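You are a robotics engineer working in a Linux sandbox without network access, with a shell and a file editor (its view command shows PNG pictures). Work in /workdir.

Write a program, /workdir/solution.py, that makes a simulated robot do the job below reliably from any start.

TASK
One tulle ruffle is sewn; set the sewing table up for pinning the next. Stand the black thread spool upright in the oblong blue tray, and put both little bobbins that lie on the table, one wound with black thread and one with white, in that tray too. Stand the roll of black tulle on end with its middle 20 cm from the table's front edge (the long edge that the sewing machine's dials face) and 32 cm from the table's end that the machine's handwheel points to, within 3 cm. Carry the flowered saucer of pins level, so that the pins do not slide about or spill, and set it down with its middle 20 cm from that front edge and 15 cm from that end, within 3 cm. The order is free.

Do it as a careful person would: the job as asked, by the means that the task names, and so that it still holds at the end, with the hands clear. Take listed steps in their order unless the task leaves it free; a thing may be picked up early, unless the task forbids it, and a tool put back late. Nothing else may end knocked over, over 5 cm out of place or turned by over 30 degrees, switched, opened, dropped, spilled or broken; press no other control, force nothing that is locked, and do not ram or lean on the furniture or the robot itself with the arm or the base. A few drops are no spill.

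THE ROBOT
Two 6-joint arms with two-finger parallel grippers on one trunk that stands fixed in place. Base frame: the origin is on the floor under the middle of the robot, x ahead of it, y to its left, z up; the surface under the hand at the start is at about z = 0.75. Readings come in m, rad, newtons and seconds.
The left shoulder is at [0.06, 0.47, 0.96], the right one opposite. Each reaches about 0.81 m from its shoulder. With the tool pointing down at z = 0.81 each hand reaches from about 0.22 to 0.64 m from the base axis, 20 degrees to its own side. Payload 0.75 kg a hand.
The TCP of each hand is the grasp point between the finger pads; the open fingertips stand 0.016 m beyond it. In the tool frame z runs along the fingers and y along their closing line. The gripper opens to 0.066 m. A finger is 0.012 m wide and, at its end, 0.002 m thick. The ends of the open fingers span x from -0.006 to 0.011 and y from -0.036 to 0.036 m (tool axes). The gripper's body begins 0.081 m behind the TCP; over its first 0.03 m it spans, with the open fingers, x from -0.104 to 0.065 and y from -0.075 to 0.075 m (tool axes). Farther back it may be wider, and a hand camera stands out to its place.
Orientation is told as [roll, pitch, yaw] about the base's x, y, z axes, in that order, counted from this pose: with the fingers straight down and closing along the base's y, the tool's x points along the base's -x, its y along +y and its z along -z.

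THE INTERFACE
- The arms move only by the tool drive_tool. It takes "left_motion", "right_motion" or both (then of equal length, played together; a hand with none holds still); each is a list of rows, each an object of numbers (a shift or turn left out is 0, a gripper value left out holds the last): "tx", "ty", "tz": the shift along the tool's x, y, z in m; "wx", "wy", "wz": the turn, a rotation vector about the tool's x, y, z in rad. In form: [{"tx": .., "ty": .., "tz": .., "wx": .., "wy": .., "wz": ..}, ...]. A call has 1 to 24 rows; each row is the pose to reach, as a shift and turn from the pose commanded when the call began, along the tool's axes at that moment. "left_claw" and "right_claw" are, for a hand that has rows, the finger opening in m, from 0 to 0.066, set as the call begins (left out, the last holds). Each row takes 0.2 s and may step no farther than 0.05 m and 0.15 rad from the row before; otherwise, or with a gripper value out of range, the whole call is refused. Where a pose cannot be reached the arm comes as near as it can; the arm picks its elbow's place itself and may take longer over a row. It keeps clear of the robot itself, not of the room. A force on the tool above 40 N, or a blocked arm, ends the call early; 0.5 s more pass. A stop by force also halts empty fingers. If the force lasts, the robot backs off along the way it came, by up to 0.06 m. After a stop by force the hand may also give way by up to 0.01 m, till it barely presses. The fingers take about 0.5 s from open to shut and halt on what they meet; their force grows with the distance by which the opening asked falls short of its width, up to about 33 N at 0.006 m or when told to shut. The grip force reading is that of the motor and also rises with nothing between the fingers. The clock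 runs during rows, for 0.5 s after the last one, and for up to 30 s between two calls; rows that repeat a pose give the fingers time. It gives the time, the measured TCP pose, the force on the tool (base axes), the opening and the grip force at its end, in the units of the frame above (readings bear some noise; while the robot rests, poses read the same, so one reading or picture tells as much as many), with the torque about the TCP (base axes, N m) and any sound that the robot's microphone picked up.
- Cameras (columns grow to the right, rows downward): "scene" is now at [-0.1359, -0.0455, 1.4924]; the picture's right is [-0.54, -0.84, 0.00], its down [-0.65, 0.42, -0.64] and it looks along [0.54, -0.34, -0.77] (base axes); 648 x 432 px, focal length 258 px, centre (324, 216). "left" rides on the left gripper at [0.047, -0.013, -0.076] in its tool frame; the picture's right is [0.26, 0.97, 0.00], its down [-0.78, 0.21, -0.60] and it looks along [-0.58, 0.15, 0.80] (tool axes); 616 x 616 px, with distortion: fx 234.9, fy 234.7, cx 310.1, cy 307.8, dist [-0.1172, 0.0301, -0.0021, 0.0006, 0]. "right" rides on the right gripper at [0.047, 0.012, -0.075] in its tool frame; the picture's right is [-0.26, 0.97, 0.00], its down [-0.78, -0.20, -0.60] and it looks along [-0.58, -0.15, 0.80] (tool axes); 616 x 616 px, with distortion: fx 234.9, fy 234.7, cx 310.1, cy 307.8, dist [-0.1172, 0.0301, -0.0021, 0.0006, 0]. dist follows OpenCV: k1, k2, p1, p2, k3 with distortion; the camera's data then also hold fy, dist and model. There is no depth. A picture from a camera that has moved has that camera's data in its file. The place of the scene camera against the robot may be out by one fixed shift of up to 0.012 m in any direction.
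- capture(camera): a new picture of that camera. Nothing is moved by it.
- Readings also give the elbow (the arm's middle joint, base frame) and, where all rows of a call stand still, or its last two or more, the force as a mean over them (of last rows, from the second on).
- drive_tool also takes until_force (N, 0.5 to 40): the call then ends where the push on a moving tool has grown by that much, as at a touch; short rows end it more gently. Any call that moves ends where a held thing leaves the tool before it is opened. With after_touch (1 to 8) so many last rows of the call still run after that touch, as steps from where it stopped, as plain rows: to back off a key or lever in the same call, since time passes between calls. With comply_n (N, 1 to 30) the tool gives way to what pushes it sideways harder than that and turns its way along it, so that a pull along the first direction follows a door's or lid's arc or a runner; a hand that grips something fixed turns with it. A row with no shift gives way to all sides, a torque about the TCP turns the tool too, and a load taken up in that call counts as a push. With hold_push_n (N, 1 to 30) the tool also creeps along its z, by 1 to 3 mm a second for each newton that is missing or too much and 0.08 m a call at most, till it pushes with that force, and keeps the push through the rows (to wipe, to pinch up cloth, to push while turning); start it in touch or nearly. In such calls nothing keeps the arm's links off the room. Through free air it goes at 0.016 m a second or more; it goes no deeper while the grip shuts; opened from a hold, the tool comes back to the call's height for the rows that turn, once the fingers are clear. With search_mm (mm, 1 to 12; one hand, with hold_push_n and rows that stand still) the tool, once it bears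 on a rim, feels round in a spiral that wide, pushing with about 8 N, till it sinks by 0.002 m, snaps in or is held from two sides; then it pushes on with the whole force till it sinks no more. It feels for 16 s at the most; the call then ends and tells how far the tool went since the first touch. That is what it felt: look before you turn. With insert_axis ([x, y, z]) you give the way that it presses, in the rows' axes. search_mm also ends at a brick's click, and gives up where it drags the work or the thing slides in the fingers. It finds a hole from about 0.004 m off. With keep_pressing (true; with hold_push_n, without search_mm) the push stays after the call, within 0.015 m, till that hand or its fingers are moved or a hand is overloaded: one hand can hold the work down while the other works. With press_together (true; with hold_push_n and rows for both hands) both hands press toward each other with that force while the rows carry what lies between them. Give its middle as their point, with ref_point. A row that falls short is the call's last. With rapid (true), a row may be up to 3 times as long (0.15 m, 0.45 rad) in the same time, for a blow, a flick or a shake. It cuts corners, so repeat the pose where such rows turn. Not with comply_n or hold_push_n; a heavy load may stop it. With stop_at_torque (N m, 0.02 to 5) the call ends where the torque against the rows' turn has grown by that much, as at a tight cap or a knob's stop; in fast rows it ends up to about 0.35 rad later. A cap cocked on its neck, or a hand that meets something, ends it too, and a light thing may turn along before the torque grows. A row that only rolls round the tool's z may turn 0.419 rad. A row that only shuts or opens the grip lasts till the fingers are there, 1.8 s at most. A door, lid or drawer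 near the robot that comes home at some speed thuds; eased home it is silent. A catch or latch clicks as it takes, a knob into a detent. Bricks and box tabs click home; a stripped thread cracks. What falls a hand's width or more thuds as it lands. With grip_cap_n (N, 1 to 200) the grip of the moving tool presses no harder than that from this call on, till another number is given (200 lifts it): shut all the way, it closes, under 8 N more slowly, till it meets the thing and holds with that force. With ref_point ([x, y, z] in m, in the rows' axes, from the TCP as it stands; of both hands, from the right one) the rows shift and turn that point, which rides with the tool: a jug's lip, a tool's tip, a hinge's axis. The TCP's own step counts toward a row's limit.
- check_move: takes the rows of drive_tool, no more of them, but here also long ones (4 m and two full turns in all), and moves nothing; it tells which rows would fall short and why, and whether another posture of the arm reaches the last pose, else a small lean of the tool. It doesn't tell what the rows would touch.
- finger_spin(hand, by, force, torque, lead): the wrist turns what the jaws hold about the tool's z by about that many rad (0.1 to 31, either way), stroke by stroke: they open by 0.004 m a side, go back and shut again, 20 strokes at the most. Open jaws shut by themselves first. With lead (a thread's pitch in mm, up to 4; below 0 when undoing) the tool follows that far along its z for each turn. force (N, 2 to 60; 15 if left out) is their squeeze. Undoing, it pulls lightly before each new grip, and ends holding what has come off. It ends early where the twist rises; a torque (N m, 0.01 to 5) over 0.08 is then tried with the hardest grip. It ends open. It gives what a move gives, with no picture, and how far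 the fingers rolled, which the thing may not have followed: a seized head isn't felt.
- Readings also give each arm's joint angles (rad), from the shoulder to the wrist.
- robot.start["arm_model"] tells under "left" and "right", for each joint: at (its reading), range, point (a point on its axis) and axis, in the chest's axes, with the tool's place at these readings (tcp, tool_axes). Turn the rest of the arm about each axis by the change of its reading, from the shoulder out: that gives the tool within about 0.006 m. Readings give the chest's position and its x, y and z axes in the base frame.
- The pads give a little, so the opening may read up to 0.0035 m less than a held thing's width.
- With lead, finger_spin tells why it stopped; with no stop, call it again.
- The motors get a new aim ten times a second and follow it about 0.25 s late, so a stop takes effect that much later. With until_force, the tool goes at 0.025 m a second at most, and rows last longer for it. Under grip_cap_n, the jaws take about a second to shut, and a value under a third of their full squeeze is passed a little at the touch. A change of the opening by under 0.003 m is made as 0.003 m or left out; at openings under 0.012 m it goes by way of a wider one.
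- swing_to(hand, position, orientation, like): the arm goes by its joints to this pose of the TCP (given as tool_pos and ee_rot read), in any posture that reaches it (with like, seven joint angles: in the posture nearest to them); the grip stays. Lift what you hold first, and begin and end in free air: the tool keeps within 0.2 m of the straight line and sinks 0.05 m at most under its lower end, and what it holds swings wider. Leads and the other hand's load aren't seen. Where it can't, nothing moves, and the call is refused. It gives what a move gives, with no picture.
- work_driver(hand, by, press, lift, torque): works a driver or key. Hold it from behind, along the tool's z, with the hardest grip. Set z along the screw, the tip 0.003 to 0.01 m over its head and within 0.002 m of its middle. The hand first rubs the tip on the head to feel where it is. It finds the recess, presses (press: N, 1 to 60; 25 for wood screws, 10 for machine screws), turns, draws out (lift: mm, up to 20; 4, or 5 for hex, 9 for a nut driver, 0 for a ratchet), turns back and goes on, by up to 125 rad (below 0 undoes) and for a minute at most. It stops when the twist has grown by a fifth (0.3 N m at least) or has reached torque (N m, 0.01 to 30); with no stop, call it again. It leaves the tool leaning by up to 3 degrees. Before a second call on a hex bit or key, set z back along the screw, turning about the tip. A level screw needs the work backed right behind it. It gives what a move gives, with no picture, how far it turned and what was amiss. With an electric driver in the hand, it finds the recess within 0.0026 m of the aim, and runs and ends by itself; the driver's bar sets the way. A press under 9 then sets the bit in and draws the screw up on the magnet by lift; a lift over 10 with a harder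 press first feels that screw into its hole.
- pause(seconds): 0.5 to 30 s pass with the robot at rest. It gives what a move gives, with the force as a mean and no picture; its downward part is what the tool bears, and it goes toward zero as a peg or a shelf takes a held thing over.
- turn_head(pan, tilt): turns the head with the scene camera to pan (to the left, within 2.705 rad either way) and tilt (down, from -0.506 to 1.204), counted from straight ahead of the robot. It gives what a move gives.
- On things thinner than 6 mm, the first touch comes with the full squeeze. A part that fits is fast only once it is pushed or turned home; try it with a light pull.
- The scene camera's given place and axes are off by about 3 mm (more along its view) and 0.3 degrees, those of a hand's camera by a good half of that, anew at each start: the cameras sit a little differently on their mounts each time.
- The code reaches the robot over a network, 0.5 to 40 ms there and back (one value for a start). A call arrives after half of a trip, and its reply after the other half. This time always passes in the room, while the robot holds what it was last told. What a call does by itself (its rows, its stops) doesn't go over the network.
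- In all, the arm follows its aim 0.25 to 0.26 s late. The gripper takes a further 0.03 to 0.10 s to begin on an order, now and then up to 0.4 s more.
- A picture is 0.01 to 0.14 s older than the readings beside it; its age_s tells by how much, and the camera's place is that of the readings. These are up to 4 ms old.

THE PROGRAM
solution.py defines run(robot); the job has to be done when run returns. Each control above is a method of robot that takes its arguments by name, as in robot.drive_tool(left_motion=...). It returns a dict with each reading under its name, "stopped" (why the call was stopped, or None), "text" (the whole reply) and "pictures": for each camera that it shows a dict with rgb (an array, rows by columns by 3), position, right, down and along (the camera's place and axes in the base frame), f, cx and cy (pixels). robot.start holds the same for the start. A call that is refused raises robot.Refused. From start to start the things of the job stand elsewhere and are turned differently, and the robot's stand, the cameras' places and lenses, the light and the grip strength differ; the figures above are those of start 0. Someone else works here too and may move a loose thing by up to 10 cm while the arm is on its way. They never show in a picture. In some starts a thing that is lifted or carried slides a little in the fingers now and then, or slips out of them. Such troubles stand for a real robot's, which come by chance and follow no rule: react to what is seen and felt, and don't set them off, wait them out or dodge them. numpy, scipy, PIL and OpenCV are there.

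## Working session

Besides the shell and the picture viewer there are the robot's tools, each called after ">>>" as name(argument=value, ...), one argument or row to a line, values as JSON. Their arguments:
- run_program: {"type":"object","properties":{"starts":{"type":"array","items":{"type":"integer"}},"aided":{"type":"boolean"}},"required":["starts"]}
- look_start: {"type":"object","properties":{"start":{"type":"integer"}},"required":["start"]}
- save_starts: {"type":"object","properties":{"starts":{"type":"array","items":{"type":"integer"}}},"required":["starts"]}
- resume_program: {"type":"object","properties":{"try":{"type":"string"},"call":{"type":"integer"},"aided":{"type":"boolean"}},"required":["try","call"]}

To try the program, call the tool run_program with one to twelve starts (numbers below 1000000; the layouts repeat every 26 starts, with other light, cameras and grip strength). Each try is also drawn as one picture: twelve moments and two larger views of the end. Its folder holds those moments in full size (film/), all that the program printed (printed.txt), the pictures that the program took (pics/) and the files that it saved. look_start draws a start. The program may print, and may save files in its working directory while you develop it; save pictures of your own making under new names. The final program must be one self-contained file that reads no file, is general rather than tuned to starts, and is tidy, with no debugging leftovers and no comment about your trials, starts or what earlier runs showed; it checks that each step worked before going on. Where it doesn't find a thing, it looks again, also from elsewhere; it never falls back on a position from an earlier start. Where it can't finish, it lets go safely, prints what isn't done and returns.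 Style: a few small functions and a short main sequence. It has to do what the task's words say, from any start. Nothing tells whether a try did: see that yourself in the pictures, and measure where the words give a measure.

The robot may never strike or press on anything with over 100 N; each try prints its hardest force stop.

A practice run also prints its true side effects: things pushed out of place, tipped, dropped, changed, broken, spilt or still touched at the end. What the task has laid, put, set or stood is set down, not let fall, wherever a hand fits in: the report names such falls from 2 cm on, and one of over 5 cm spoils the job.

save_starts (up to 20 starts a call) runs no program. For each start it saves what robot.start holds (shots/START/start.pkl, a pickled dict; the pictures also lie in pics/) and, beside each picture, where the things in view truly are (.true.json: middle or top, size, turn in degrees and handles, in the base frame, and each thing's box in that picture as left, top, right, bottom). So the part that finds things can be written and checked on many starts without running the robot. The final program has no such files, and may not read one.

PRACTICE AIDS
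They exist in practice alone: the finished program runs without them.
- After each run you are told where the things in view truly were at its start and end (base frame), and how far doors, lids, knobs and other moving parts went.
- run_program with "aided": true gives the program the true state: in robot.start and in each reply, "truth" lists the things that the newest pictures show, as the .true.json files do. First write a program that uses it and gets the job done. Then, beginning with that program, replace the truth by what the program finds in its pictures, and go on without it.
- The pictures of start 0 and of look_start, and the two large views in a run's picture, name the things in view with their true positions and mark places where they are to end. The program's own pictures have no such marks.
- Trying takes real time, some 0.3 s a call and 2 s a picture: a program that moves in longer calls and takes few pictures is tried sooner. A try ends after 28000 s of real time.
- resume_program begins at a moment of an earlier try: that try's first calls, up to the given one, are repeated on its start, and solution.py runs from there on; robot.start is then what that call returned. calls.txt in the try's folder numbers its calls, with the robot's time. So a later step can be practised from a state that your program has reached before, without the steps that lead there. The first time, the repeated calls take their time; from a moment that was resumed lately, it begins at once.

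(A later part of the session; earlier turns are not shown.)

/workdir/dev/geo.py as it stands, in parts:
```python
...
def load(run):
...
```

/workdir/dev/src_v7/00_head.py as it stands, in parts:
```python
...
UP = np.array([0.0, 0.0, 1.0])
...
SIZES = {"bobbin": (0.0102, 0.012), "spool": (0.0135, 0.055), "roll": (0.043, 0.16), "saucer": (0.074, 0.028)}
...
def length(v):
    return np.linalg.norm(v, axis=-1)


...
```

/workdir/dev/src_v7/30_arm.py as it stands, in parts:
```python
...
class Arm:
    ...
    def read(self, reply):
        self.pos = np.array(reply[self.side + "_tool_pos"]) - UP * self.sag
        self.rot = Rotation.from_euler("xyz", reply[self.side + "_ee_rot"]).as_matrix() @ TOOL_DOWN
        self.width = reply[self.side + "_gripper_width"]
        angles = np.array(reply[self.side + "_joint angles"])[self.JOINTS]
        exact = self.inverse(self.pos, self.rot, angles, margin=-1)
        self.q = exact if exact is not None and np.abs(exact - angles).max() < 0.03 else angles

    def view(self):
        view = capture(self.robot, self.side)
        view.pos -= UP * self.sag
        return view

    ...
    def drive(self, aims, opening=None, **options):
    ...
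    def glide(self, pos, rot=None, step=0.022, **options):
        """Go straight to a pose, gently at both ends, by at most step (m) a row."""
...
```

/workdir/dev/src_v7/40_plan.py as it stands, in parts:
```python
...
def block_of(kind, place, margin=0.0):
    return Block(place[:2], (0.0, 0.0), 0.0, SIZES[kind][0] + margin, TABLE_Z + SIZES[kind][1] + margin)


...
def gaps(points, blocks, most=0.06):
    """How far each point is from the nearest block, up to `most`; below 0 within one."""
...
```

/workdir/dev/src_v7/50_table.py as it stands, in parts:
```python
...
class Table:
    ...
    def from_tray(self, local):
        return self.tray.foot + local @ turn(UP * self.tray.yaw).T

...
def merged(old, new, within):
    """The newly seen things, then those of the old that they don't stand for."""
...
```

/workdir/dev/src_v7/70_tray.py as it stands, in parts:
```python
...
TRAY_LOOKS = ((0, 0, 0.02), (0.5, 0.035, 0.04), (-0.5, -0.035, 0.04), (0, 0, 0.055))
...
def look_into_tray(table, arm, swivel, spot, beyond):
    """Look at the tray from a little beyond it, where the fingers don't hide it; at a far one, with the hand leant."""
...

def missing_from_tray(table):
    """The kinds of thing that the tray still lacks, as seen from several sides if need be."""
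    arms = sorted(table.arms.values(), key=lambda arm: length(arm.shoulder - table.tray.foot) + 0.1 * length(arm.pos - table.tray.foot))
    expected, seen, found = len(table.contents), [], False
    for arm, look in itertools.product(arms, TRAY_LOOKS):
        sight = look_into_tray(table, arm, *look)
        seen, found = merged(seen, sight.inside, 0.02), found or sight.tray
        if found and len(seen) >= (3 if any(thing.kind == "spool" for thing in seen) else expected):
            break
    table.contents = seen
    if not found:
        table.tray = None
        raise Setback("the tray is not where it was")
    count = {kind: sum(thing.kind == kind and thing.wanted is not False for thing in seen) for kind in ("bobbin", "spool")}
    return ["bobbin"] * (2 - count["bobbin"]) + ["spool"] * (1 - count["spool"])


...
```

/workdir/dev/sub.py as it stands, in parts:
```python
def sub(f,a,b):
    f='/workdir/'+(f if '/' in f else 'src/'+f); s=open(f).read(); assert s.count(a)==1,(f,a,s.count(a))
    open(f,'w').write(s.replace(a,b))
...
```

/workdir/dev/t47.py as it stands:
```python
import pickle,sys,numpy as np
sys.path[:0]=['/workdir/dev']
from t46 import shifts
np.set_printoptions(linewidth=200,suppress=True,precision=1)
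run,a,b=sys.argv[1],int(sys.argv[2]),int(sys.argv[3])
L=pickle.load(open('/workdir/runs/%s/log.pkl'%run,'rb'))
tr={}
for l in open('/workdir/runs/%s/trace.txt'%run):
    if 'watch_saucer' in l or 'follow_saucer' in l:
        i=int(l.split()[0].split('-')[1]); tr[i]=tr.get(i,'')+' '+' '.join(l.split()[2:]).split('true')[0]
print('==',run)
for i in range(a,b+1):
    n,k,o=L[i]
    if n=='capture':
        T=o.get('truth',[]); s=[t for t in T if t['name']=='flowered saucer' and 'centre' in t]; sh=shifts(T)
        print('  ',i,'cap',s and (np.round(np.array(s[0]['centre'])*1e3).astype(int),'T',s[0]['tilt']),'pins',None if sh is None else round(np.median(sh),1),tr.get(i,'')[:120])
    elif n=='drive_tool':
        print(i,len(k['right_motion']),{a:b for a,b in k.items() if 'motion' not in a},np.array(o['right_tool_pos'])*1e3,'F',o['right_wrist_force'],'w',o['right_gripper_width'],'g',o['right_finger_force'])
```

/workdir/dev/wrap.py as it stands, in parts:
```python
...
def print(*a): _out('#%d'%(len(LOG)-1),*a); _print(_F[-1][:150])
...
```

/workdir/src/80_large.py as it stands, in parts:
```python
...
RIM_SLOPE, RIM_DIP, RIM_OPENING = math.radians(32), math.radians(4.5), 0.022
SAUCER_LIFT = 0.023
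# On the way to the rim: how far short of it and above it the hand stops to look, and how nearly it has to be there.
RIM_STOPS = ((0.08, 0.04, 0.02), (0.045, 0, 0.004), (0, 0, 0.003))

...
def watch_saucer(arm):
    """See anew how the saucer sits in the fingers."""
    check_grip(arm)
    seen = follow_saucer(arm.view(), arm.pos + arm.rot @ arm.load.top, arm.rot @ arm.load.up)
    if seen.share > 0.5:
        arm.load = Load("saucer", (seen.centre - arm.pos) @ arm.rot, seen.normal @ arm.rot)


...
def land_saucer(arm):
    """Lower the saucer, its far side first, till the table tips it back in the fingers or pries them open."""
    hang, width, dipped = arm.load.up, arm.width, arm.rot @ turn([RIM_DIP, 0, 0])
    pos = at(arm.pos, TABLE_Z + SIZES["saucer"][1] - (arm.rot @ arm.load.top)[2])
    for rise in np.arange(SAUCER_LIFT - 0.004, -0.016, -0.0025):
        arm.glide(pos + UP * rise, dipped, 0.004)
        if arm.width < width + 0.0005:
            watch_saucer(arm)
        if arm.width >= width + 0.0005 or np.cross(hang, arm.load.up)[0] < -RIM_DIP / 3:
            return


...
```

```bash
cd /workdir; sed -n 1,150p runs/037_start208/trace.txt | cut -c1-220
```

```text
#3-4 survey roll [ 622 -388  910]e[7 6 0] saucer [ 767 -379  778]e[8 7 0] tray [450 -13 750]
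#3-8 find_corner [ 230 -564  750] 0.0 e[10  6  0]
#10 look l tcp[309 221 949] tray None | sK[325 138 807]e[-5 -3  2] sY[403 193 808]e[-7 -5  4] | in 
#12 look l tcp[301  59 949] tray None | b[ 408 -259  762]e[-10  -9   0] b[246 -48 768]e[-7 -2  6] sK[326 135 807]e[-4 -6  3] | in 
#15 look r tcp[ 300 -165  952] tray None | b[255 -41 770]e[2 5 8] b[ 406 -245  770]e[-12   5   8] | in 
#17 look r tcp[440 -23 878] tray [437 -16 750]e[-2  4  0] |  | in 
#18-17 plan_transfer bobbin left h-129 l16 c3.6 tot8.5 end[421   9 766]
#18-17 plan_transfer bobbin right h30 l-8 c0.3 tot1.0 end[300 -40 762]
#18-17 plan_transfer bobbin left h-41 l16 c1.2 tot5.8 end[421   9 766]
#24 look l tcp[265 -30 836] tray None | b[252 -48 764]e[-1 -2  2] | in 
#26 look l tcp[255 -43 793] tray None | b[253 -47 761]e[ 0 -1 -1] | in 
#28 look l tcp[251 -50 773] tray None | b[253 -47 761]e[ 0 -1 -1] | in 
#30 look l tcp[251 -46 770] tray None | b[253 -47 762]e[ 0 -1  0] | in 
#18-31 pick_up w0.0198 top[2 0 7] tcp[251 -46 769] sag1
#33-32 put_stance h-52 c5.6 pos[421   9 773]
#37 look l tcp[422   8 796] tray [438 -22 750]e[-1 -2  0] |  | in 
#38-37 measure_load w0.0196 top[2 0 7] e[0 0 0]T1
#39-43 lower off[ 1  0 -1]
#45-44 measure_load w0.0198 top[2 0 7] e[ 0  0 -1]
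#50 look l tcp[412 -11 882] tray [433 -16 750]e[-3  0  0] |  | in b[-1 27 16]
#51-50 plan_transfer bobbin right h33 l16 c0.9 tot6.5 end[455 -27 766]
#51-50 plan_transfer bobbin right h33 l0 c0.0 tot0.3 end[300 -40 762]
#51-50 plan_transfer bobbin right h61 l16 c0.9 tot6.6 end[455 -27 766]
#56 look r tcp[ 392 -254  838] tray None | b[ 415 -251  767]e[-3 -1  5] | in 
#58 look r tcp[ 412 -252  793] tray None | b[ 416 -251  760]e[-2 -1 -2] | in 
#60 look r tcp[ 418 -252  771] tray None | b[ 417 -251  761]e[-1 -1 -1] | in 
#51-61 pick_up w0.0193 top[4 0 9] tcp[ 419 -252  772] sag1
#63-62 put_stance h27 c5.7 pos[456 -27 776]
#66 look r tcp[456 -25 800] tray [436 -15 750]e[0 1 0] |  | in b[-1 28 16]
#67-66 measure_load w0.0186 top[4 0 9] e[-3  0  1]T4
#68-71 lower off[2 1 1]
#73-72 measure_load w0.0186 top[ 3  0 14] e[ 0  0 -3]T3
#78 look r tcp[426 -26 880] tray [435 -10 750]e[-2  4  0] |  | in b[ 13 -22  17] b[-1 28 17]
#79-78 plan_transfer spool left h-16 l24 c2.0 tot9.0 end[429 -17 809]
#79-78 plan_transfer spool left h-16 l0 c0.0 tot0.4 end[300  40 805]
#79-78 plan_transfer spool right h65 l16 c1.1 tot7.0 end[429 -17 809]
#83 look l tcp[292 142 881] tray None | sK[326 141 804]e[-4  0  0] | in 
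#85 look l tcp[312 146 837] tray None | sK[327 142 805]e[-3  1  0] | in 
#87 look l tcp[330 142 792] tray None | sK[327 142 805]e[-3  1  0] | in 
#79-88 pick_up w0.0260 top[ -1   0 -13] tcp[332 141 793] sag-1
#90-89 put_stance h-40 c7.0 pos[433 -20 797]
#93 look l tcp[433 -21 821] tray [438 -15 750]e[ 1 -1  0] |  | in b[ 0 30 17]
#94-93 measure_load w0.0260 top[ -3   0 -13] e[0 0 0]
#95-98 lower off[0 1 1]
#100-99 measure_load w0.0260 top[ -3   0 -13] e[0 1 1]
#105 look l tcp[409  -7 882] tray [435 -13 750]e[-2  1  0] |  | in b[-2 28 17] s[-10  -5  59]
#107 look l tcp[407  15 880] tray [433 -13 750]e[-4  1  0] |  | in b[-1 28 16] s[-10  -5  58]
#109 look l tcp[434 -23 881] tray [439 -14 750]e[2 0 0] |  | in b[-1 30 18] s[-11  -1  62]
#111 look l tcp[426 -11 880] tray [435 -12 750]e[-2  2  0] |  | in b[ 0 27 16] s[-10  -5  59]
#116 look r tcp[427 -22 877] tray [436 -10 750]e[-1  4  0] |  | in b[-3 28 18] s[-13  -6  60]
#118 look r tcp[415   8 882] tray [434 -12 750]e[-3  2  0] |  | in b[-1 28 17] s[-10  -6  59]
#120 look r tcp[456 -39 879] tray [437  -9 750]e[0 5 0] |  | in b[-1 28 17] s[-11  -6  59]
#122 look r tcp[439  -4 877] tray [434 -10 750]e[-3  4  0] |  | in b[-1 27 18] s[-11  -6  58]
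#124 look r tcp[299 -59 952] tray None | sY[414 194 809]e[ 4 -4  5] | in 
#126 look r tcp[ 261 -120  950] tray None |  | in 
#128 look r tcp[ 449 -199  951] tray None |  | in 
#130 look r tcp[ 330 -299  949] tray None |  | in 
#133 look l tcp[299 119 947] tray None | sY[402 191 806]e[-8 -7  2] | in 
#135 look l tcp[341 177 951] tray None | sY[408 193 809]e[-2 -5  5] | in 
#137 look l tcp[340 182 950] tray None | sY[404 191 807]e[-6 -7  3] | in 
#139 look l tcp[421 240 950] tray None |  | in 
#141 look l tcp[341 329 950] tray None |  | in 
#143 look l tcp[309 222 949] tray None | b[480 -62 734]e[ 18 -39 -32] sY[403 193 809]e[-7 -5  4] | in 
#144-143 plan_transfer bobbin right h32 l24 c10.0 tot23.4 end[447 -37 766]
#144-143 plan_transfer bobbin right h32 l16 c10.0 tot10.9 end[300   0 762]
#144-143 plan_transfer bobbin right h63 l16 c0.9 tot14.4 end[442 -40 766]
#149 look r tcp[454 -77 835] tray [440  -9 750]e[3 5 0] |  | in b[-2 29 15] b[ 13 -23  17] s[-13  -7  61]
#151 look r tcp[478 -61 868] tray [438  -9 750]e[1 5 0] |  | in b[ 14 -23  17] s[-12  -6  60]
#151 Setback: the bobbin is not where it was
#153 look r tcp[430 -22 879] tray [435 -10 750]e[-2  4  0] |  | in b[-2 28 17] s[-12  -6  60]
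#155 look r tcp[415  14 880] tray [433 -12 750]e[-4  2  0] |  | in b[-1 28 17] s[-10  -6  59]
#157 look r tcp[456 -43 879] tray [437  -9 750]e[0 5 0] |  | in b[-2 28 17] s[-12  -6  59]
#159 look r tcp[439  -4 878] tray [435 -10 750]e[-2  4  0] |  | in b[-2 27 18] s[-11  -6  59]
#164 look l tcp[404  -1 876] tray [435 -14 750]e[-2  0  0] |  | in b[ 0 28 15] s[-10  -3  59]
#166 look l tcp[406  13 881] tray [433 -13 750]e[-4  1  0] |  | in b[ 0 27 16] s[-9 -5 59]
#168 look l tcp[432 -23 878] tray [438 -14 750]e[1 0 0] |  | in b[ 0 29 18] s[-10  -3  61]
#170 look l tcp[426 -11 882] tray [435 -13 750]e[-2  1  0] |  | in b[ 0 28 17] s[-10  -4  59]
#172 look l tcp[301  60 948] tray None |  | in 
#175 look r tcp[ 303 -162  949] tray None |  | in 
#177 look r tcp[298 -59 950] tray None |  | in 
#179 look r tcp[ 261 -119  949] tray None |  | in 
#181 look r tcp[ 447 -202  948] tray None |  | in 
#183 look r tcp[ 333 -298  952] tray None |  | in 
#186 look l tcp[302 119 950] tray None | sY[402 191 805]e[-8 -7  1] | in 
#188 look l tcp[339 177 951] tray None | sY[407 193 810]e[-3 -5  5] | in 
#190 look l tcp[339 181 950] tray None | sY[404 191 807]e[-6 -7  3] | in 
#192 look l tcp[421 239 948] tray None |  | in 
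#194 look l tcp[340 330 952] tray None |  | in 
#196 look l tcp[308 224 948] tray None | b[477 -59 738]e[ 15 -36 -28] sY[405 193 807]e[-5 -5  3] | in 
#197-196 plan_transfer bobbin right h45 l24 c7.5 tot18.3 end[449 -39 766]
#197-196 plan_transfer bobbin right h45 l16 c7.1 tot8.0 end[300   0 762]
#197-196 plan_transfer bobbin right h75 l16 c0.9 tot12.1 end[447 -41 766]
#202 look r tcp[458 -78 837] tray [441  -9 750]e[4 5 0] |  | in b[ 11 -24  18]
#204 look r tcp[479 -56 869] tray [438  -8 750]e[1 6 0] |  | in b[ 14 -23  18]
#204 Setback: the bobbin is not where it was
#206 look r tcp[431 -19 878] tray [435 -10 750]e[-2  4  0] |  | in b[-2 28 17] s[-11  -6  59]
#208 look r tcp[416  11 882] tray [434 -12 750]e[-3  2  0] |  | in b[-2 28 17] s[-10  -6  59]
#210 look r tcp[457 -41 879] tray [437  -8 750]e[0 6 0] |  | in b[-2 27 18] s[-12  -6  59]
#212 look r tcp[439  -4 877] tray [435 -11 750]e[-2  3  0] |  | in b[-3 28 18] s[-11  -5  59]
#217 look l tcp[407  -2 875] tray [435 -14 750]e[-2  0  0] |  | in b[ 0 28 16] s[-10  -3  59]
#219 look l tcp[406  14 880] tray [432 -14 750]e[-5  0  0] |  | in b[ 0 28 16] s[-9 -4 58]
#221 look l tcp[434 -23 880] tray [438 -14 750]e[1 0 0] |  | in b[-1 29 18] s[-10  -2  61]
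#223 look l tcp[426 -10 881] tray [435 -12 750]e[-2  2  0] |  | in b[ 0 28 17] s[-10  -4  59]
#225 look l tcp[302  60 949] tray None |  | in 
#228 look r tcp[ 304 -161  950] tray None |  | in 
#230 look r tcp[298 -59 949] tray None |  | in 
#232 look r tcp[ 261 -120  950] tray None |  | in 
#234 look r tcp[ 447 -201  950] tray None |  | in 
#236 look r tcp[ 333 -298  954] tray None |  | in 
#239 look l tcp[301 119 948] tray None | sY[403 192 804]e[-7 -6 -1] | in 
#241 look l tcp[341 179 950] tray None | sY[408 193 809]e[-2 -5  5] | in 
#243 look l tcp[338 180 951] tray None | sY[404 191 808]e[-6 -7  3] | in 
#245 look l tcp[421 241 949] tray None |  | in 
#247 look l tcp[340 330 950] tray None |  | in 
#249 look l tcp[308 220 950] tray None | sY[403 193 809]e[-7 -5  5] | in 
#249 Setback: no bobbin was found that a hand gets at
#251 look l tcp[406  -2 878] tray [435 -13 750]e[-2  1  0] |  | in b[-1 28 17] s[-11  -4  59]
#253 look l tcp[407  14 881] tray [433 -13 750]e[-4  1  0] |  | in b[ 0 28 16] s[-10  -5  58]
#255 look l tcp[432 -22 877] tray [438 -14 750]e[1 0 0] |  | in b[-1 29 18] s[-10  -3  60]
#257 look l tcp[427 -11 883] tray [435 -12 750]e[-2  2  0] |  | in b[ 0 27 17] s[-10  -5  59]
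#262 look r tcp[426 -22 878] tray [435 -10 750]e[-2  4  0] |  | in b[-2 27 18] s[-12  -6  59]
#264 look r tcp[417  10 881] tray [434 -12 750]e[-3  2  0] |  | in b[-1 28 17] s[-11  -5  59]
#266 look r tcp[459 -40 879] tray [436  -9 750]e[-1  5  0] |  | in b[-2 28 18] s[-11  -5  59]
#268 look r tcp[438  -5 878] tray [435 -10 750]e[-2  4  0] |  | in b[-2 27 18] s[-11  -6  59]
#272 look l tcp[299  59 951] tray None |  | in 
#275 look r tcp[ 300 -161  950] tray None |  | in 
#277 look r tcp[300 -60 949] tray None |  | in 
#279 look r tcp[ 261 -118  950] tray None |  | in 
#281 look r tcp[ 447 -203  949] tray None |  | in 
#283 look r tcp[ 333 -297  952] tray None |  | in 
#286 look l tcp[300 121 948] tray None | sY[403 191 805]e[-7 -7  1] | in 
#288 look l tcp[342 179 951] tray None | sY[408 193 809]e[-2 -5  5] | in 
#290 look l tcp[339 180 950] tray None | sY[404 191 808]e[-6 -7  3] | in 
#292 look l tcp[419 240 949] tray None |  | in 
#294 look l tcp[341 331 951] tray None |  | in 
#296 look l tcp[310 220 951] tray None | sY[403 193 809]e[-7 -5  5] | in 
#296 Setback: no bobbin was found that a hand gets at
#298 look l tcp[403  -1 878] tray [435 -13 750]e[-2  1  0] |  | in b[-1 28 17] s[-11  -4  59]
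#300 look l tcp[407  13 880] tray [433 -13 750]e[-4  1  0] |  | in b[-1 28 16] s[-9 -5 58]
#302 look l tcp[430 -22 880] tray [438 -14 750]e[1 0 0] |  | in b[-1 29 19] s[-10  -3  61]
#304 look l tcp[429 -10 880] tray [435 -12 750]e[-2  2  0] |  | in b[-1 28 17] s[-10  -4  59]
#309 look r tcp[428 -24 879] tray [436 -10 750]e[-1  4  0] |  | in b[-2 28 18] s[-12  -5  60]
#311 look r tcp[415  11 881] tray [434 -12 750]e[-3  2  0] |  | in b[-1 28 17] s[-10  -5  58]
#313 look r tcp[458 -41 879] tray [436  -9 750]e[-1  5  0] |  | in b[-1 28 17] s[-12  -6  59]
#315 look r tcp[440  -6 879] tray [435  -9 750]e[-2  5  0] |  | in b[-2 27 17] s[-12  -6  59]
#319 look l tcp[299  59 949] tray None |  | in 
#322 look r tcp[ 301 -162  951] tray None |  | in 
#324 look r tcp[301 -61 949] tray None |  | in 
#326 look r tcp[ 260 -119  949] tray None |  | in 
#328 look r tcp[ 448 -199  953] tray None |  | in 
```

```bash
cd /workdir; SC=0.7 COLS=4 python3 dev/pv.py 037_start208 105 107 109 111 116 118 120 122 2>&1 | tail -3; cat dev/pv.py | head -40
```

```text
# usage: pv.py run idx... : montage of the captures at those log indices
import sys; sys.path[:0]=['/workdir','/workdir/dev']
from geo import *; from mont import mont
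import os
L=load(sys.argv[1]); ims=[]
crop=os.environ.get('CROP'); sc=float(os.environ.get('SC',0.6)); cols=int(os.environ.get('COLS',3))
for i in map(int,sys.argv[2:]):
    n,k,o=L[i]; p=o['pictures'][k['camera']]; im=p['rgb'][...,::-1].copy()
    if crop: a,b,c,d=map(int,crop.split(',')); im=im[b:d,a:c].copy()
    cv2.putText(im,str(i),(5,25),0,0.8,(0,0,255),2); ims.append(im)
if os.path.exists('v/a.png'): os.remove('v/a.png')
mont(ims,'v/a.png',cols,sc)
```

View /workdir/v/a.png

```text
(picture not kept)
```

```bash
cd /workdir; cat src/40_plan.py
```

```text
# ---------------------------------------------------------------- keeping clear

Block = namedtuple("Block", "centre half yaw radius top bottom", defaults=[0.0])  # an upright box with rounded corners
BASE_PLATE = Block((-0.1, 0.0), (0.28, 0.6), 0.0, 0.008, 0.84)  # with the margin that the robot keeps to itself
BARE_PLATE = BASE_PLATE._replace(radius=0.0, bottom=0.78)  # as a last resort, slanting fingertips fit under its edge


def block_of(kind, place, margin=0.0):
    return Block(place[:2], (0.0, 0.0), 0.0, SIZES[kind][0] + margin, TABLE_Z + SIZES[kind][1] + margin)


def tray_walls(tray):
    axes, inner = turn(UP * tray.yaw)[:2, :2], TRAY_HALF - TRAY_WALL / 2
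    return [Block(tray.foot[:2] + axes @ (inner * side), inner * np.abs(side[::-1]), tray.yaw, TRAY_WALL / 2, TABLE_Z + TRAY_HEIGHT)
            for side in np.array([(1, 0), (-1, 0), (0, 1), (0, -1)])]


def gaps(points, blocks, most=0.06):
    """How far each point is from the nearest block, up to `most`; below 0 within one."""
    least = np.full(points.shape[:-1], most)
    x, y, z = np.moveaxis(points, -1, 0)
    for block in blocks:
        cos, sin, _ = along(block.yaw)
        span = np.abs([[cos, sin], [sin, cos]]) @ block.half + block.radius + most
        near = (z < block.top + most) & (np.abs(x - block.centre[0]) < span[0]) & (np.abs(y - block.centre[1]) < span[1])
        dx, dy = x[near] - block.centre[0], y[near] - block.centre[1]
        u, v = np.abs(dx * cos + dy * sin) - block.half[0], np.abs(dy * cos - dx * sin) - block.half[1]
        beside = signed_distance(u, v) - block.radius
        least[near] = np.minimum(least[near], signed_distance(beside, np.maximum(z[near] - block.top, block.bottom - z[near])))
    return least


def signed_distance(u, v):
    """Distance from the quadrant in which both are below 0."""
    return np.hypot(np.maximum(u, 0), np.maximum(v, 0)) + np.minimum(np.maximum(u, v), 0)


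def hand_points(opening):
    """Points on the fingers, their rail, the motor, the camera and the wrist, in the tool's axes."""
    sections = ((0.016, 0.002, 0.0055), (0.008, 0.006, 0.007), (0.0, 0.009, 0.0085), (-0.01, 0.012, 0.011), (-0.02, 0.015, 0.014),
                (-0.03, 0.018, 0.017), (-0.04, 0.021, 0.02), (-0.055, 0.024, 0.024), (-0.07, 0.027, 0.028))
    points = [(PAD_X + x * half, side * (opening / 2 + y * thick), z) for z, thick, half in sections
              for x in (-1, 0, 1) for y in (0, 1) for side in (-1, 1)]
    for xs, y, zs in (((-0.03, 0.03), 0.075, (-0.081, -0.12)), ((-0.104, -0.04), 0.025, (-0.085, -0.15)),
                      ((0.045, 0.065), 0.025, (-0.076, -0.1)), ((-0.04, 0.04), 0.03, (-0.16, -0.22))):
        points += [(a, b, z) for a in np.linspace(*xs, 3) for b in np.linspace(-y, y, round(y * 80) + 1) for z in zs]
    return np.array(points)


Load = namedtuple("Load", "kind top up")  # a held thing: the middle of its top and its axis, in the tool's axes


def load_points(load):
    radius, height = SIZES[load.kind]
    disc = load.top + np.r_[around(16), around(5) / 2] @ level_axes(load.up) * radius
    return np.r_[disc, disc - load.up * height]


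def clearance(pos, rot, shape, blocks):
    """The least gap of a shape that rides on the tool, less what the unsure tilt of the hand may take of it."""
    return (gaps(pos[..., None, :] + shape @ np.swapaxes(rot, -1, -2), blocks, 0.025) - 0.05 * length(shape)).min(-1)


Stance = namedtuple("Stance", "cost pos heading lean")


def best_stance(arm, tops, costs, load, lean, shape, blocks, heading_cost):
    """The pose with the most room that brings the load's top to one of these places; None if there is none.
    A hand that already holds the load puts up with a little less than was planned."""
    least_gap, most_stretch = (-0.005, MAX_STRETCH + 0.015) if arm.load else (-0.002, MAX_STRETCH)
    options = []
    for heading in arm.bearing(tops.mean(0)) + np.radians(np.arange(-108, 109, 12)):
        rot = tool_axes(heading, lean)
        pos = tops - rot @ load.top
        stretch = np.maximum(arm.stretch(pos + 0.06 * UP, rot), arm.stretch(pos + 0.06 * backward(rot), rot))
        if stretch.min() > most_stretch:
            continue
        gap = clearance(pos, rot, shape, blocks)
        cost = (costs + 8 * np.maximum(1 - gap / 0.012, 0) ** 2 + (lean / 0.3) ** 2 + heading_cost(heading)
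                + 30 * np.maximum(stretch - 0.85, 0) + 0.1 * (heading - arm.bearing(tops[0])) ** 2)
        options += [Stance(cost[i], pos[i], heading, lean) for i in np.flatnonzero((gap > least_gap) & (stretch < most_stretch))]
    for stance in sorted(options, key=lambda option: option.cost)[:12]:
        rot = tool_axes(stance.heading, lean)
        if all(arm.posture(stance.pos + backward(rot) * rise, rot) is not None for rise in (0, 0.08)):
            return stance
    return None


def travel(arm, pos, heading, lean, shape, blocks, lowest, step=0.035):
    """Take the tool to a pose by the lowest way that is clear, but not below the height `lowest`."""
    turns = np.linspace(arm.attitude(), (heading, lean), 17)
    rots = np.array([tool_axes(*attitude) for attitude in turns])
    aside = np.cross(UP, pos - arm.pos) / max(length((pos - arm.pos)[:2]), 0.1)
    ways = []
    for rise in (0, 0.02, 0.045, 0.08, 0.13, 0.19):
        for detour in (0, 0.05, -0.05, 0.1, -0.1):
            way = np.linspace(*(at(p, max(p[2], lowest + rise)) for p in (arm.pos, pos)), 17)
            way += np.outer(1 - np.abs(np.linspace(-1, 1, 17)), aside * detour)
            gap, stretch = clearance(way, rots, shape, blocks).min(), arm.stretch(way, rots).max()
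            if stretch < 0.99:
                ways.append((20 * max(0.015 - gap, 0) + 3 * max(stretch - MAX_STRETCH, 0) + rise + 0.3 * abs(detour), way, detour))
    if not ways:
        raise Setback(f"no way there for the {arm.side} arm")
    _, way, detour = min(ways, key=lambda option: option[0])
    if way[0, 2] > arm.pos[2] + 0.004:
        arm.glide(way[0], step=step)
    if detour or abs(turns[-1, 0] - turns[0, 0]) > 2:
        arm.glide(way[8], rots[8], step)
    arm.glide(way[-1], rots[-1], step)
    if way[-1, 2] > pos[2] + 0.001:
        arm.glide(pos, rots[-1], step / 2)
```

```bash
cd /workdir; python3 dev/t47.py 037_start204 178 196 | cut -c1-250; echo; python3 dev/t47.py 037_start205 178 194 | cut -c1-250; grep -n "Setback" -B8 -A6 runs/037_start204/trace.txt | cut -c1-200; grep -n "Setback" -B8 -A6 runs/037_start212/trace.txt | cut -c1-200
```

```text
== 037_start204
   178 cap (array([ 723, -244,  764]), 'T', 0) pins 0.6  [ 721 -249 778]e[-2 -5 0] n[-1.8 2. ] 0.82
179 11 {} [ 684.  -304.2  770. ] F [-19.1, -2.5, 7.4] w 0.0225 g 0.1
   180 cap (array([ 723, -244,  764]), 'T', 0) pins 0.6  [ 721 -247 779]e[-2 -3 1] n[-2. 1.8] 0.76
181 4 {'grip_cap_n': 10, 'right_claw': 0.0} [ 685.4 -303.2  771.8] F [-17.9, -1.3, 8.3] w 0.0029 g 11.0
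182 2 {'grip_cap_n': 200, 'right_claw': 0.0} [ 685.7 -302.8  772.3] F [-8.9, -1.1, 7.6] w 0.0023 g 32.7
183 10 {} [ 680.  -305.   783.1] F [16.4, 2.4, -12.2] w 0.0021 g 32.6
   184 cap (array([ 721, -247,  778]), 'T', 5) pins 0.7  [ 719 -254 792]e[-2 -7 0]T5 n[ 2.2 -1.7] 0.71 w0.0021 c[ 1 38 52] roll -4.5 pitch 32.7 z788 
185 11 {} [ 682.8 -298.1  789.8] F [19.3, 1.4, -12.7] w 0.0021 g 32.7
   186 cap (array([ 725, -240,  784]), 'T', 1) pins 1.0  [ 721 -246 799]e[-4 -6 1]T1 n[-1.8 2.1] 0.72 w0.0021 c[ 2 39 52] roll -4.3 pitch 32.6 z795 
187 18 {} [ 573.7 -313.7  790. ] F [16.3, 1.6, -13.6] w 0.0021 g 32.9
   188 cap (array([ 615, -249,  783]), 'T', 2) pins 9.7  [ 608 -257 797]e[-7 -8 0]T2 n[-2.4 3.2] 0.71 w0.0021 c[-1 38 54] roll -3.3 pitch 31.9 z795 
189 18 {} [ 458.5 -327.7  792.1] F [11.6, 0.7, -14.8] w 0.0021 g 32.8
   190 cap (array([ 493, -259,  788]), 'T', 2) pins 9.8  [ 486 -265 799]e[-7 -6 -3]T2 n[-2.2 1.2] 0.78 w0.0021 c[-1 38 57] roll -3.2 pitch 32.1 z797 
191 18 {} [ 349.3 -342.5  795. ] F [8.2, 0.3, -16.1] w 0.0021 g 33.1
   192 cap (array([ 376, -271,  789]), 'T', 1) pins 10.1  [ 368 -277 801]e[-8 -6 -2]T1 n[-1.6 1.6] 0.76 w0.0021 c[-1 38 56] roll -3.5 pitch 32.5 z800 
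193 10 {} [ 348.7 -343.1  789.1] F [6.0, -2.7, -15.2] w 0.0021 g 33.3
   194 cap (array([ 375, -273,  777]), 'T', 4) pins 10.1  [ 368 -277 790]e[-7 -4 -1]T4 n[-0.4 6.1] 0.79 w0.0021 c[-1 38 57] roll -3.3 pitch 32.2 z794 
195 3 {} [ 348.4 -342.3  788. ] F [4.1, -0.1, -0.8] w 0.0021 g 33.1
   196 cap (array([ 374, -272,  776]), 'T', 4) pins 10.1  [ 367 -276 788]e[-7 -4 -2]T4 n[-0.7 6.4] 0.79 w0.0021 c[-1 38 57] roll -3.2 pitch 32.3 z793 

== 037_start205
   178 cap (array([ 369, -378,  766]), 'T', 2) pins 0.8  [ 389 -378 775]e[20 0 -5]T2 n[ 1.1 -1.8] 0.68 w0.0019 c[ 8 43 58] roll 1.7 pitch 34.4 z770 
179 4 {} [ 377.1 -449.7  780.3] F [-3.1, 3.4, 5.9] w 0.0019 g 29.4
   180 cap (array([ 369, -377,  765]), 'T', 1) pins 0.8  [ 389 -380 774]e[20 -3 -5]T1 n[ 1.2 -2.5] 0.69 w0.0019 c[ 7 43 56] roll 1.5 pitch 35.0 z768 
181 4 {} [ 376.8 -450.7  777.7] F [-7.6, 6.0, 11.8] w 0.0019 g 28.9
   182 cap (array([ 368, -378,  764]), 'T', 0) pins 0.7  [ 388 -381 774]e[20 -3 -4] n[ 0.7 -3.2] 0.66 w0.0019 c[ 8 45 55] roll 1.9 pitch 35.7 z765 
183 4 {} [ 377.  -450.8  777.6] F [-5.9, -5.1, 19.0] w 0.0019 g 28.9
   184 cap (array([ 368, -378,  764]), 'T', 0) pins 0.9  [ 388 -378 772]e[20 0 -6] n[ 0.7 -4.4] 0.68 w0.0019 c[ 8 45 59] roll 1.3 pitch 36.9 z765 
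185 2 {'right_claw': 0.0065} [ 376.6 -450.7  772.8] F [-3.6, 0.8, 7.5] w 0.0063 g 1.3
186 2 {'right_claw': 0.0105} [ 376.6 -450.2  772.4] F [-6.8, 2.6, 8.8] w 0.0107 g 1.6
187 2 {'right_claw': 0.015} [ 376.6 -450.2  772.4] F [-2.9, 0.2, 7.4] w 0.0141 g 0.1
188 2 {'right_claw': 0.022} [ 377.1 -448.9  774.6] F [-2.2, -2.2, 11.9] w 0.0204 g 0.1
189 11 {} [ 365.9 -485.4  795.7] F [-1.1, 3.0, -9.0] w 0.0222 g 0.0
190 12 {} [ 365.5 -486.4  981.6] F [1.1, 0.6, -8.7] w 0.0222 g 0.1
   192 cap (array([ 368, -377,  764]), 'T', 0) pins 6.4 
40-#100 look l tcp[372 134 881] tray [348 134 750]e[-13  -6   0] | sK[392 278 802]e[-11  -5  -3] | in b[ 2 28 18] b[  1 -31  20]
41-#101-100 plan_transfer spool left h-18 l0 c0.0 tot2.9 end[344 142 809]
42-#103 look l tcp[398 277 878] tray None | sY[352 343 805]e[-8 -5  0] sK[395 279 807]e[-8 -4  2] | in 
43-#105 look l tcp[400 277 834] tray None | sK[396 282 804]e[-7 -1 -1] sY[354 345 802]e[-6 -3 -2] | in 
44-#107 look l tcp[401 280 790] tray None | sK[399 284 805]e[-4  1  0] | in 
45-#109 look l tcp[403 283 790] tray None | sK[399 284 805]e[-4  1  0] | in 
46-#101-110 pick_up w0.0256 top[  5   0 -15] tcp[405 285 790] sag4
47-#112-111 put_stance h-25 c2.6 pos[348 140 794]
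48:#113 Setback: the left arm did not get there (stopped in row 1 (left hand): the held thing left the tool; the commanded pose is now the measured one)
49-#118 look l tcp[368 128 882] tray [348 136 750]e[-13  -4   0] | sK[401 273 801]e[-11  -6  -3] | in b[ 3 27 18] b[  2 -32  20]
50-#119-118 plan_transfer spool left h-18 l0 c0.0 tot2.5 end[341 142 809]
51-#121 look l tcp[406 272 877] tray None | sY[353 343 805]e[-7 -5  0] sK[405 275 806]e[-7 -4  2] | in 
52-#123 look l tcp[410 273 835] tray None | sK[406 277 804]e[-6 -2  0] sY[354 346 803]e[-6 -2 -2] | in 
53-#125 look l tcp[411 276 790] tray None | sK[408 280 804]e[-4  1  0] | in 
54-#119-126 pick_up w0.0246 top[  5   0 -16] tcp[411 276 789] sag4
32-#80 look l tcp[307  42 879] tray [298  50 750]e[9 6 0] | sK[330 185 812]e[17 -3  8] | in b[  0 -32  13] b[-2 31 17]
33-#81-80 plan_transfer spool left h-23 l0 c0.0 tot1.7 end[307  47 809]
34-#83 look l tcp[337 183 878] tray None | sK[319 193 806]e[6 5 1] sY[370 247 812]e[10 -1  7] | in 
35-#86 look l tcp[323 191 834] tray None | sK[314 190 804]e[1 2 0] | in 
36-#88 look l tcp[320 188 833] tray None | sK[314 190 805]e[1 2 1] | in 
37-#90 look l tcp[318 188 790] tray None | sK[313 187 805]e[ 0 -1  0] | in 
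38-#81-91 pick_up w0.0262 top[  5   0 -16] tcp[318 188 789] sag-3
39-#93-92 put_stance h-12 c1.6 pos[311  46 793]
40:#93 Setback: the left arm did not get there (stopped in row 4 (left hand): the held thing left the tool; the commanded pose is now the measured one)
41-#98 look l tcp[317  44 882] tray [297  51 750]e[8 7 0] | sK[328 191 812]e[18 -1  8] | in b[  1 -32  13] b[-2 31 18]
42-#99-98 plan_transfer spool left h-22 l0 c0.0 tot1.7 end[306  49 809]
43-#101 look l tcp[334 189 877] tray None | sK[315 197 806]e[5 5 1] | in 
44-#104 look l tcp[321 195 834] tray None | sK[312 194 804]e[2 2 0] | in 
45-#106 look l tcp[317 192 833] tray None | sK[312 194 806]e[2 2 1] | in 
46-#108 look l tcp[316 191 791] tray None | sK[310 192 804]e[0 0 0] | in Traceback (most recent call last):
  File "/workdir/dev/t47.py", line 18, in <module>
    print(i,len(k['right_motion']),{a:b for a,b in k.items() if 'motion' not in a},np.array(o['right_tool_pos'])*1e3,'F',o['right_wrist_force'],'w',o['right_gripper_width'],'g',o['right_finger_force'])
                ~^^^^^^^^^^^^^^^^
KeyError: 'right_motion'
```

```bash
cd /workdir; cat dev/t46.py; SC=0.7 COLS=4 python3 dev/pv.py 037_start204 184 186 188 190; grep -l "left the tool" runs/*/trace.txt | wc -l; grep -H "left the tool" runs/0[23]*/trace.txt | cut -c1-120
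```

```text
# pins against their usual pattern in the saucer's frame: when and how far they shift
import pickle,glob,sys,numpy as np
REF=np.array([(15,-7,132),(7,-13.3,317),(7,-9.3,317),(6.3,6,323),(13.5,6.3,330),(10.3,13.7,140),(0,2.7,136),(21.7,11.7,126),(-5.5,-10,281),(-12.5,-11,287),(-10.3,-4.7,103),(-22,6.5,53),(-19,16.5,225)])
def shifts(T):
    s=[t for t in T if t['name']=='flowered saucer' and 'centre' in t]; P=[t for t in T if t['name']=='sewing pin' and 'centre' in t]
    if not(s and P): return None
    key=[x for x in s[0] if 'turn' in x or 'yaw' in x][0]
    a=np.radians(s[0][key]); R=np.array([[np.cos(a),-np.sin(a)],[np.sin(a),np.cos(a)]]); out=[]
    for t in P:
        p=(np.array(t['centre'][:2])-s[0]['centre'][:2])@R*1e3; ang=(t[key]-s[0][key])%360
        d=np.linalg.norm(REF[:,:2]-p,axis=1); da=np.abs((REF[:,2]-ang+180)%360-180)
        out.append(d[np.argmin(d+0.3*da)])
    return np.array(out)
if __name__=='__main__':
  for pat in sys.argv[1:]:
    for f in sorted(glob.glob('/workdir/runs/%s_start*/log.pkl'%pat)):
        L=pickle.load(open(f,'rb')); S=[(i,shifts(o.get('truth',[]))) for i,(n,k,o) in enumerate(L) if n=='capture']
        S=[(i,s) for i,s in S if s is not None]
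        if not S: continue
        bad=[i for i,s in S if np.median(s)>2.2]
        # force and drop at release
        rel=[i for i,(n,k,o) in enumerate(L) if k.get('right_claw')==0.0065]
        info=[]
        for i in rel:
            j=max(x for x in range(i) if L[x][0]=='drive_tool')
            info.append('Fz%.0f drop%.1f'%(L[j][2]['right_wrist_force'][2],1e3*(L[j][2]['right_tool_pos'][2]-L[i][2]['right_tool_pos'][2])))
        print(f.split('/')[-2],'last med %.1f max %.1f'%(np.median(S[-1][1]),S[-1][1].max()),'@',S[-1][0],'from',bad[:1],'rel',rel,info)
3
runs/035_start174/trace.txt:#37 Setback: the left arm did not get there (stopped in row 6 (left hand): the held thing le
runs/037_start204/trace.txt:#113 Setback: the left arm did not get there (stopped in row 1 (left hand): the held thing l
runs/037_start212/trace.txt:#93 Setback: the left arm did not get there (stopped in row 4 (left hand): the held thing le
```

View /workdir/v/a.png

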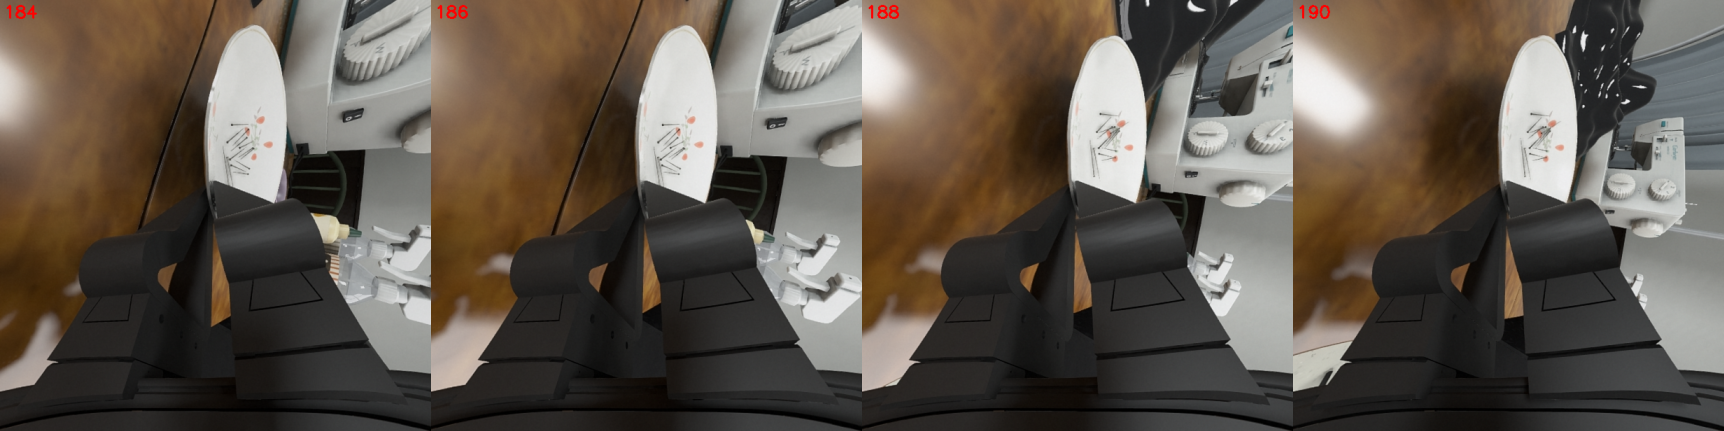

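```bash
cd /workdir; cat > dev/t50.py <<'EOF'
# force readings while landing the saucer, by true height
import pickle,sys,glob,re,numpy as np
R=[]
for pat in sys.argv[1:]:
  for d in sorted(glob.glob('/workdir/runs/%s_start*'%pat)):
    try: L=pickle.load(open(d+'/log.pkl','rb'))
    except Exception: continue
    for a in [i for i,(n,k,o) in enumerate(L) if k.get('grip_cap_n')==200]:
        b=min([i for i,(n,k,o) in enumerate(L) if k.get('right_claw')==0.0065 and i>a],default=a)
        rows=[]
        for i in range(a+1,b):
            n,k,o=L[i]
            if n!='drive_tool': continue
            T=L[i+1][2].get('truth',[]) if L[i+1][0]=='capture' else []
            s=[t for t in T if t['name']=='flowered saucer' and 'centre' in t]
            rows.append((len(k['right_motion']),o['right_wrist_force'][2],s[0]['centre'][2]*1e3-764 if s else -1))
        if len(rows)<3: continue
        k=max(j for j,r in enumerate(rows) if r[0]>=12 or j<2)
        R+=[(r[1],r[2],d[-12:]) for r in rows[k+1:]]
    del L
F=np.array([r[:2] for r in R])
for lo,hi in ((-2,-.5),(-.5,.5),(.5,1.5),(1.5,2.5),(2.5,3.5),(3.5,6),(6,40)):
    f=F[(F[:,1]>lo)&(F[:,1]<=hi),0]
    if len(f): print(lo,hi,len(f),np.percentile(f,[10,50,90,97,100]).round(1))
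print([r for r in R if r[0]>10 and r[1]>2.5])
EOF
python3 dev/t50.py 033 034 035 036 037; grep -l "left the tool" runs/*/printed.txt
```

```text
-2 -0.5 2 [17.1 17.4 17.6 17.7 17.7]
-0.5 0.5 38 [ 8.  10.1 14.8 17.4 19. ]
0.5 1.5 63 [ 5.6  8.4 11.4 21.9 26.9]
1.5 2.5 60 [ 4.6  7.6  9.8 10.9 11.7]
2.5 3.5 37 [4.6 6.9 8.2 9.3 9.4]
3.5 6 74 [-8.8  6.4  7.7  8.4  8.9]
6 40 162 [-14.1   4.6   7.2   8.1   8.6]
[]
runs/035_start174/printed.txt
runs/037_start204/printed.txt
runs/037_start212/printed.txt
```

```bash
cd /workdir; python3 - <<'EOF'
import sys
sys.path[:0]=['/workdir/dev']
from sub import sub
sub('30_arm.py','''        self.width = reply[self.side + "_gripper_width"]
''','''        self.width, self.uplift = reply[self.side + "_gripper_width"], reply[self.side + "_wrist_force"][2]
''')
sub('80_large.py','''SAUCER_LIFT = 0.023
''','''SAUCER_LIFT = 0.023
BORNE, PRESSED = 11.5, 15  # the upward force (N, with the joints' friction) once the table bears the saucer, and the hand too
''')
sub('80_large.py','''    """Lower the saucer, its far side first, till the table tips it back in the fingers or pries them open."""''','''    """Lower the saucer, its far side first, till the table bears it, tips it back in the fingers or pries them open."""''')
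sub('80_large.py','''        arm.glide(pos + UP * rise, dipped, 0.004)
        if arm.width < width + 0.0005:
            watch_saucer(arm)
        if arm.width >= width + 0.0005 or np.cross(hang, arm.load.up)[0] < -RIM_DIP / 3:
            return
''','''        aim = arm.aim
        arm.glide(pos + UP * rise, dipped, 0.004)
        if arm.uplift > BORNE or arm.width >= width + 0.0005:
            break
        watch_saucer(arm)
        if np.cross(hang, arm.load.up)[0] < -RIM_DIP / 3:
            break
    if arm.uplift > PRESSED:
        arm.drive([aim])
''')
sub('70_tray.py','''def missing_from_tray(table):
    """The kinds of thing that the tray still lacks, as seen from several sides if need be."""
    arms = sorted(table.arms.values(), key=lambda arm: length(arm.shoulder - table.tray.foot) + 0.1 * length(arm.pos - table.tray.foot))
    expected, seen, found = len(table.contents), [], False
    for arm, look in itertools.product(arms, TRAY_LOOKS):
        sight = look_into_tray(table, arm, *look)
        seen, found = merged(seen, sight.inside, 0.02), found or sight.tray
        if found and len(seen) >= (3 if any(thing.kind == "spool" for thing in seen) else expected):
            break
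    table.contents = seen
''','''def behind_spool(table, view, bobbin):
    """Whether the spool in the tray hides some of a bobbin there from this view."""
    spools = [block_of("spool", table.from_tray(thing.top)) for thing in table.contents if thing.kind == "spool"]
    return gaps(np.linspace(table.from_tray(bobbin.top), view.pos, 50), spools).min() < SIZES["bobbin"][0]


def missing_from_tray(table):
    """The kinds of thing that the tray still lacks, as seen from several sides if need be.
    A bobbin that was there and is behind the spool from every side still counts."""
    arms = sorted(table.arms.values(), key=lambda arm: length(arm.shoulder - table.tray.foot) + 0.1 * length(arm.pos - table.tray.foot))
    expected, seen, found = len(table.contents), [], False
    hidden = [thing for thing in table.contents if thing.kind == "bobbin"]
    for arm, look in itertools.product(arms, TRAY_LOOKS):
        sight = look_into_tray(table, arm, *look)
        seen, found = merged(seen, sight.inside, 0.02), found or sight.tray
        hidden = [bobbin for bobbin in hidden if not sight.tray or behind_spool(table, sight.view, bobbin)]
        if found and len(seen) >= (3 if any(thing.kind == "spool" for thing in seen) else expected):
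            break
    table.contents = seen = merged(hidden, seen, 0.02) if found else []
''')
EOF
./build.sh dev; cat src/20_find.py | sed -n 1,400p | grep -n "def find_small" -A60
```

```text
144:def find_small(view, low, high):
145-    """The bobbins and spools that stand in a part of the table."""
146-    return [Thing(kind, top, kind == "bobbin" or thread_is_black(view, top)) for kind in ("bobbin", "spool")
147-            for top in find_flanges(view, low, high, TABLE_Z + SIZES[kind][1], SIZES[kind][0])
148-            if stands_out(view, top, SIZES[kind][0])]
149-
150-
151-Tray = namedtuple("Tray", "foot yaw")
152-
153-
154-def tray_mask(view, tray, step):
155-    """The tray's silhouette, cast on the table's plane, as a square image round its foot."""
156-    ring = around(16)[:, :2] @ turn(UP * np.pi / 16)[:2, :2]
157-    foot = tray.foot + np.c_[ring * 0.008 + np.sign(ring) * (TRAY_HALF - 0.008), np.zeros(16)] @ turn(UP * tray.yaw).T
158-    cast = (view.onto(np.r_[foot, foot + UP * TRAY_HEIGHT], TABLE_Z) - tray.foot)[:, 1::-1] / step
159-    half = int(np.abs(cast).max()) + 2
160-    mask = np.zeros((2 * half + 1,) * 2, np.float32)
161-    return cv2.fillConvexPoly(mask, cv2.convexHull(np.rint((cast + half) * 16).astype(np.int32)), 1, shift=4)
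162-
163-
164-def match_tray(view, low, high, tray, yaws, step):
165-    """Where a tray like this one, turned to one of the yaws, covers the most blue and the least wood; in doubt, near
166-    this one. Also the share of it that shows blue, and how much area it loses at least when shifted by 8 mm."""
167-    grid = plane(low, high, TABLE_Z, step)
168-    rgb = cv2.GaussianBlur(np.nan_to_num(view.colours(grid)), (0, 0), 0.0015 / step)
169-    blue = rgb[..., 1:].mean(-1) - rgb[..., 0]
170-    signs = np.clip(2.5 * blue / max(blue.max(), 15) - 0.5, 0, 1) - np.clip(tan(rgb) / 15 - 1, 0, 1)
171-    signs = cv2.GaussianBlur(signs, (0, 0), 0.0015 / step) * step ** 2
172-    masks = [tray_mask(view, tray._replace(yaw=yaw), step) for yaw in yaws]
173-    areas = np.array([cv2.filter2D(signs, -1, mask, borderType=cv2.BORDER_CONSTANT) for mask in masks])
174-    doubt = 0.002 * length(grid - tray.foot) + 0.0002 * np.abs(yaws - tray.yaw)[:, None, None]
175-    k, i, j = np.unravel_index((areas - doubt).argmax(), areas.shape)
176-    loss = areas[k, i, j] - neighbours(areas[k], 0.008 / step)[:, i, j].max()
177-    return Tray(grid[i, j], yaws[k]), areas[k, i, j] / masks[k].sum() / step ** 2, loss
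178-
179-
180-def find_tray(view, low, high, guess=None):
181-    """The blue tray; None if too little of it shows. Near a guess, one of its ends is enough."""
182-    first = guess or Tray(at((low + high) / 2, TABLE_Z), 0.0)
183-    rough, _, _ = match_tray(view, low, high, first, first.yaw + np.radians(np.arange(-90, 90, 10)), 0.003)
184-    near = guess and length(rough.foot - guess.foot) < 0.03 and abs(rough.yaw - guess.yaw) < 0.2
185-    tray, share, loss = match_tray(view, rough.foot - 0.11, rough.foot + 0.11, guess if near else rough,
186-                                   rough.yaw + np.radians(np.arange(-8, 9, 2)), 0.001)
187-    good = share > 0.15 and loss > 0.00004 if near else share > 0.4 and loss > 0.00015
188-    return tray if good else None
```

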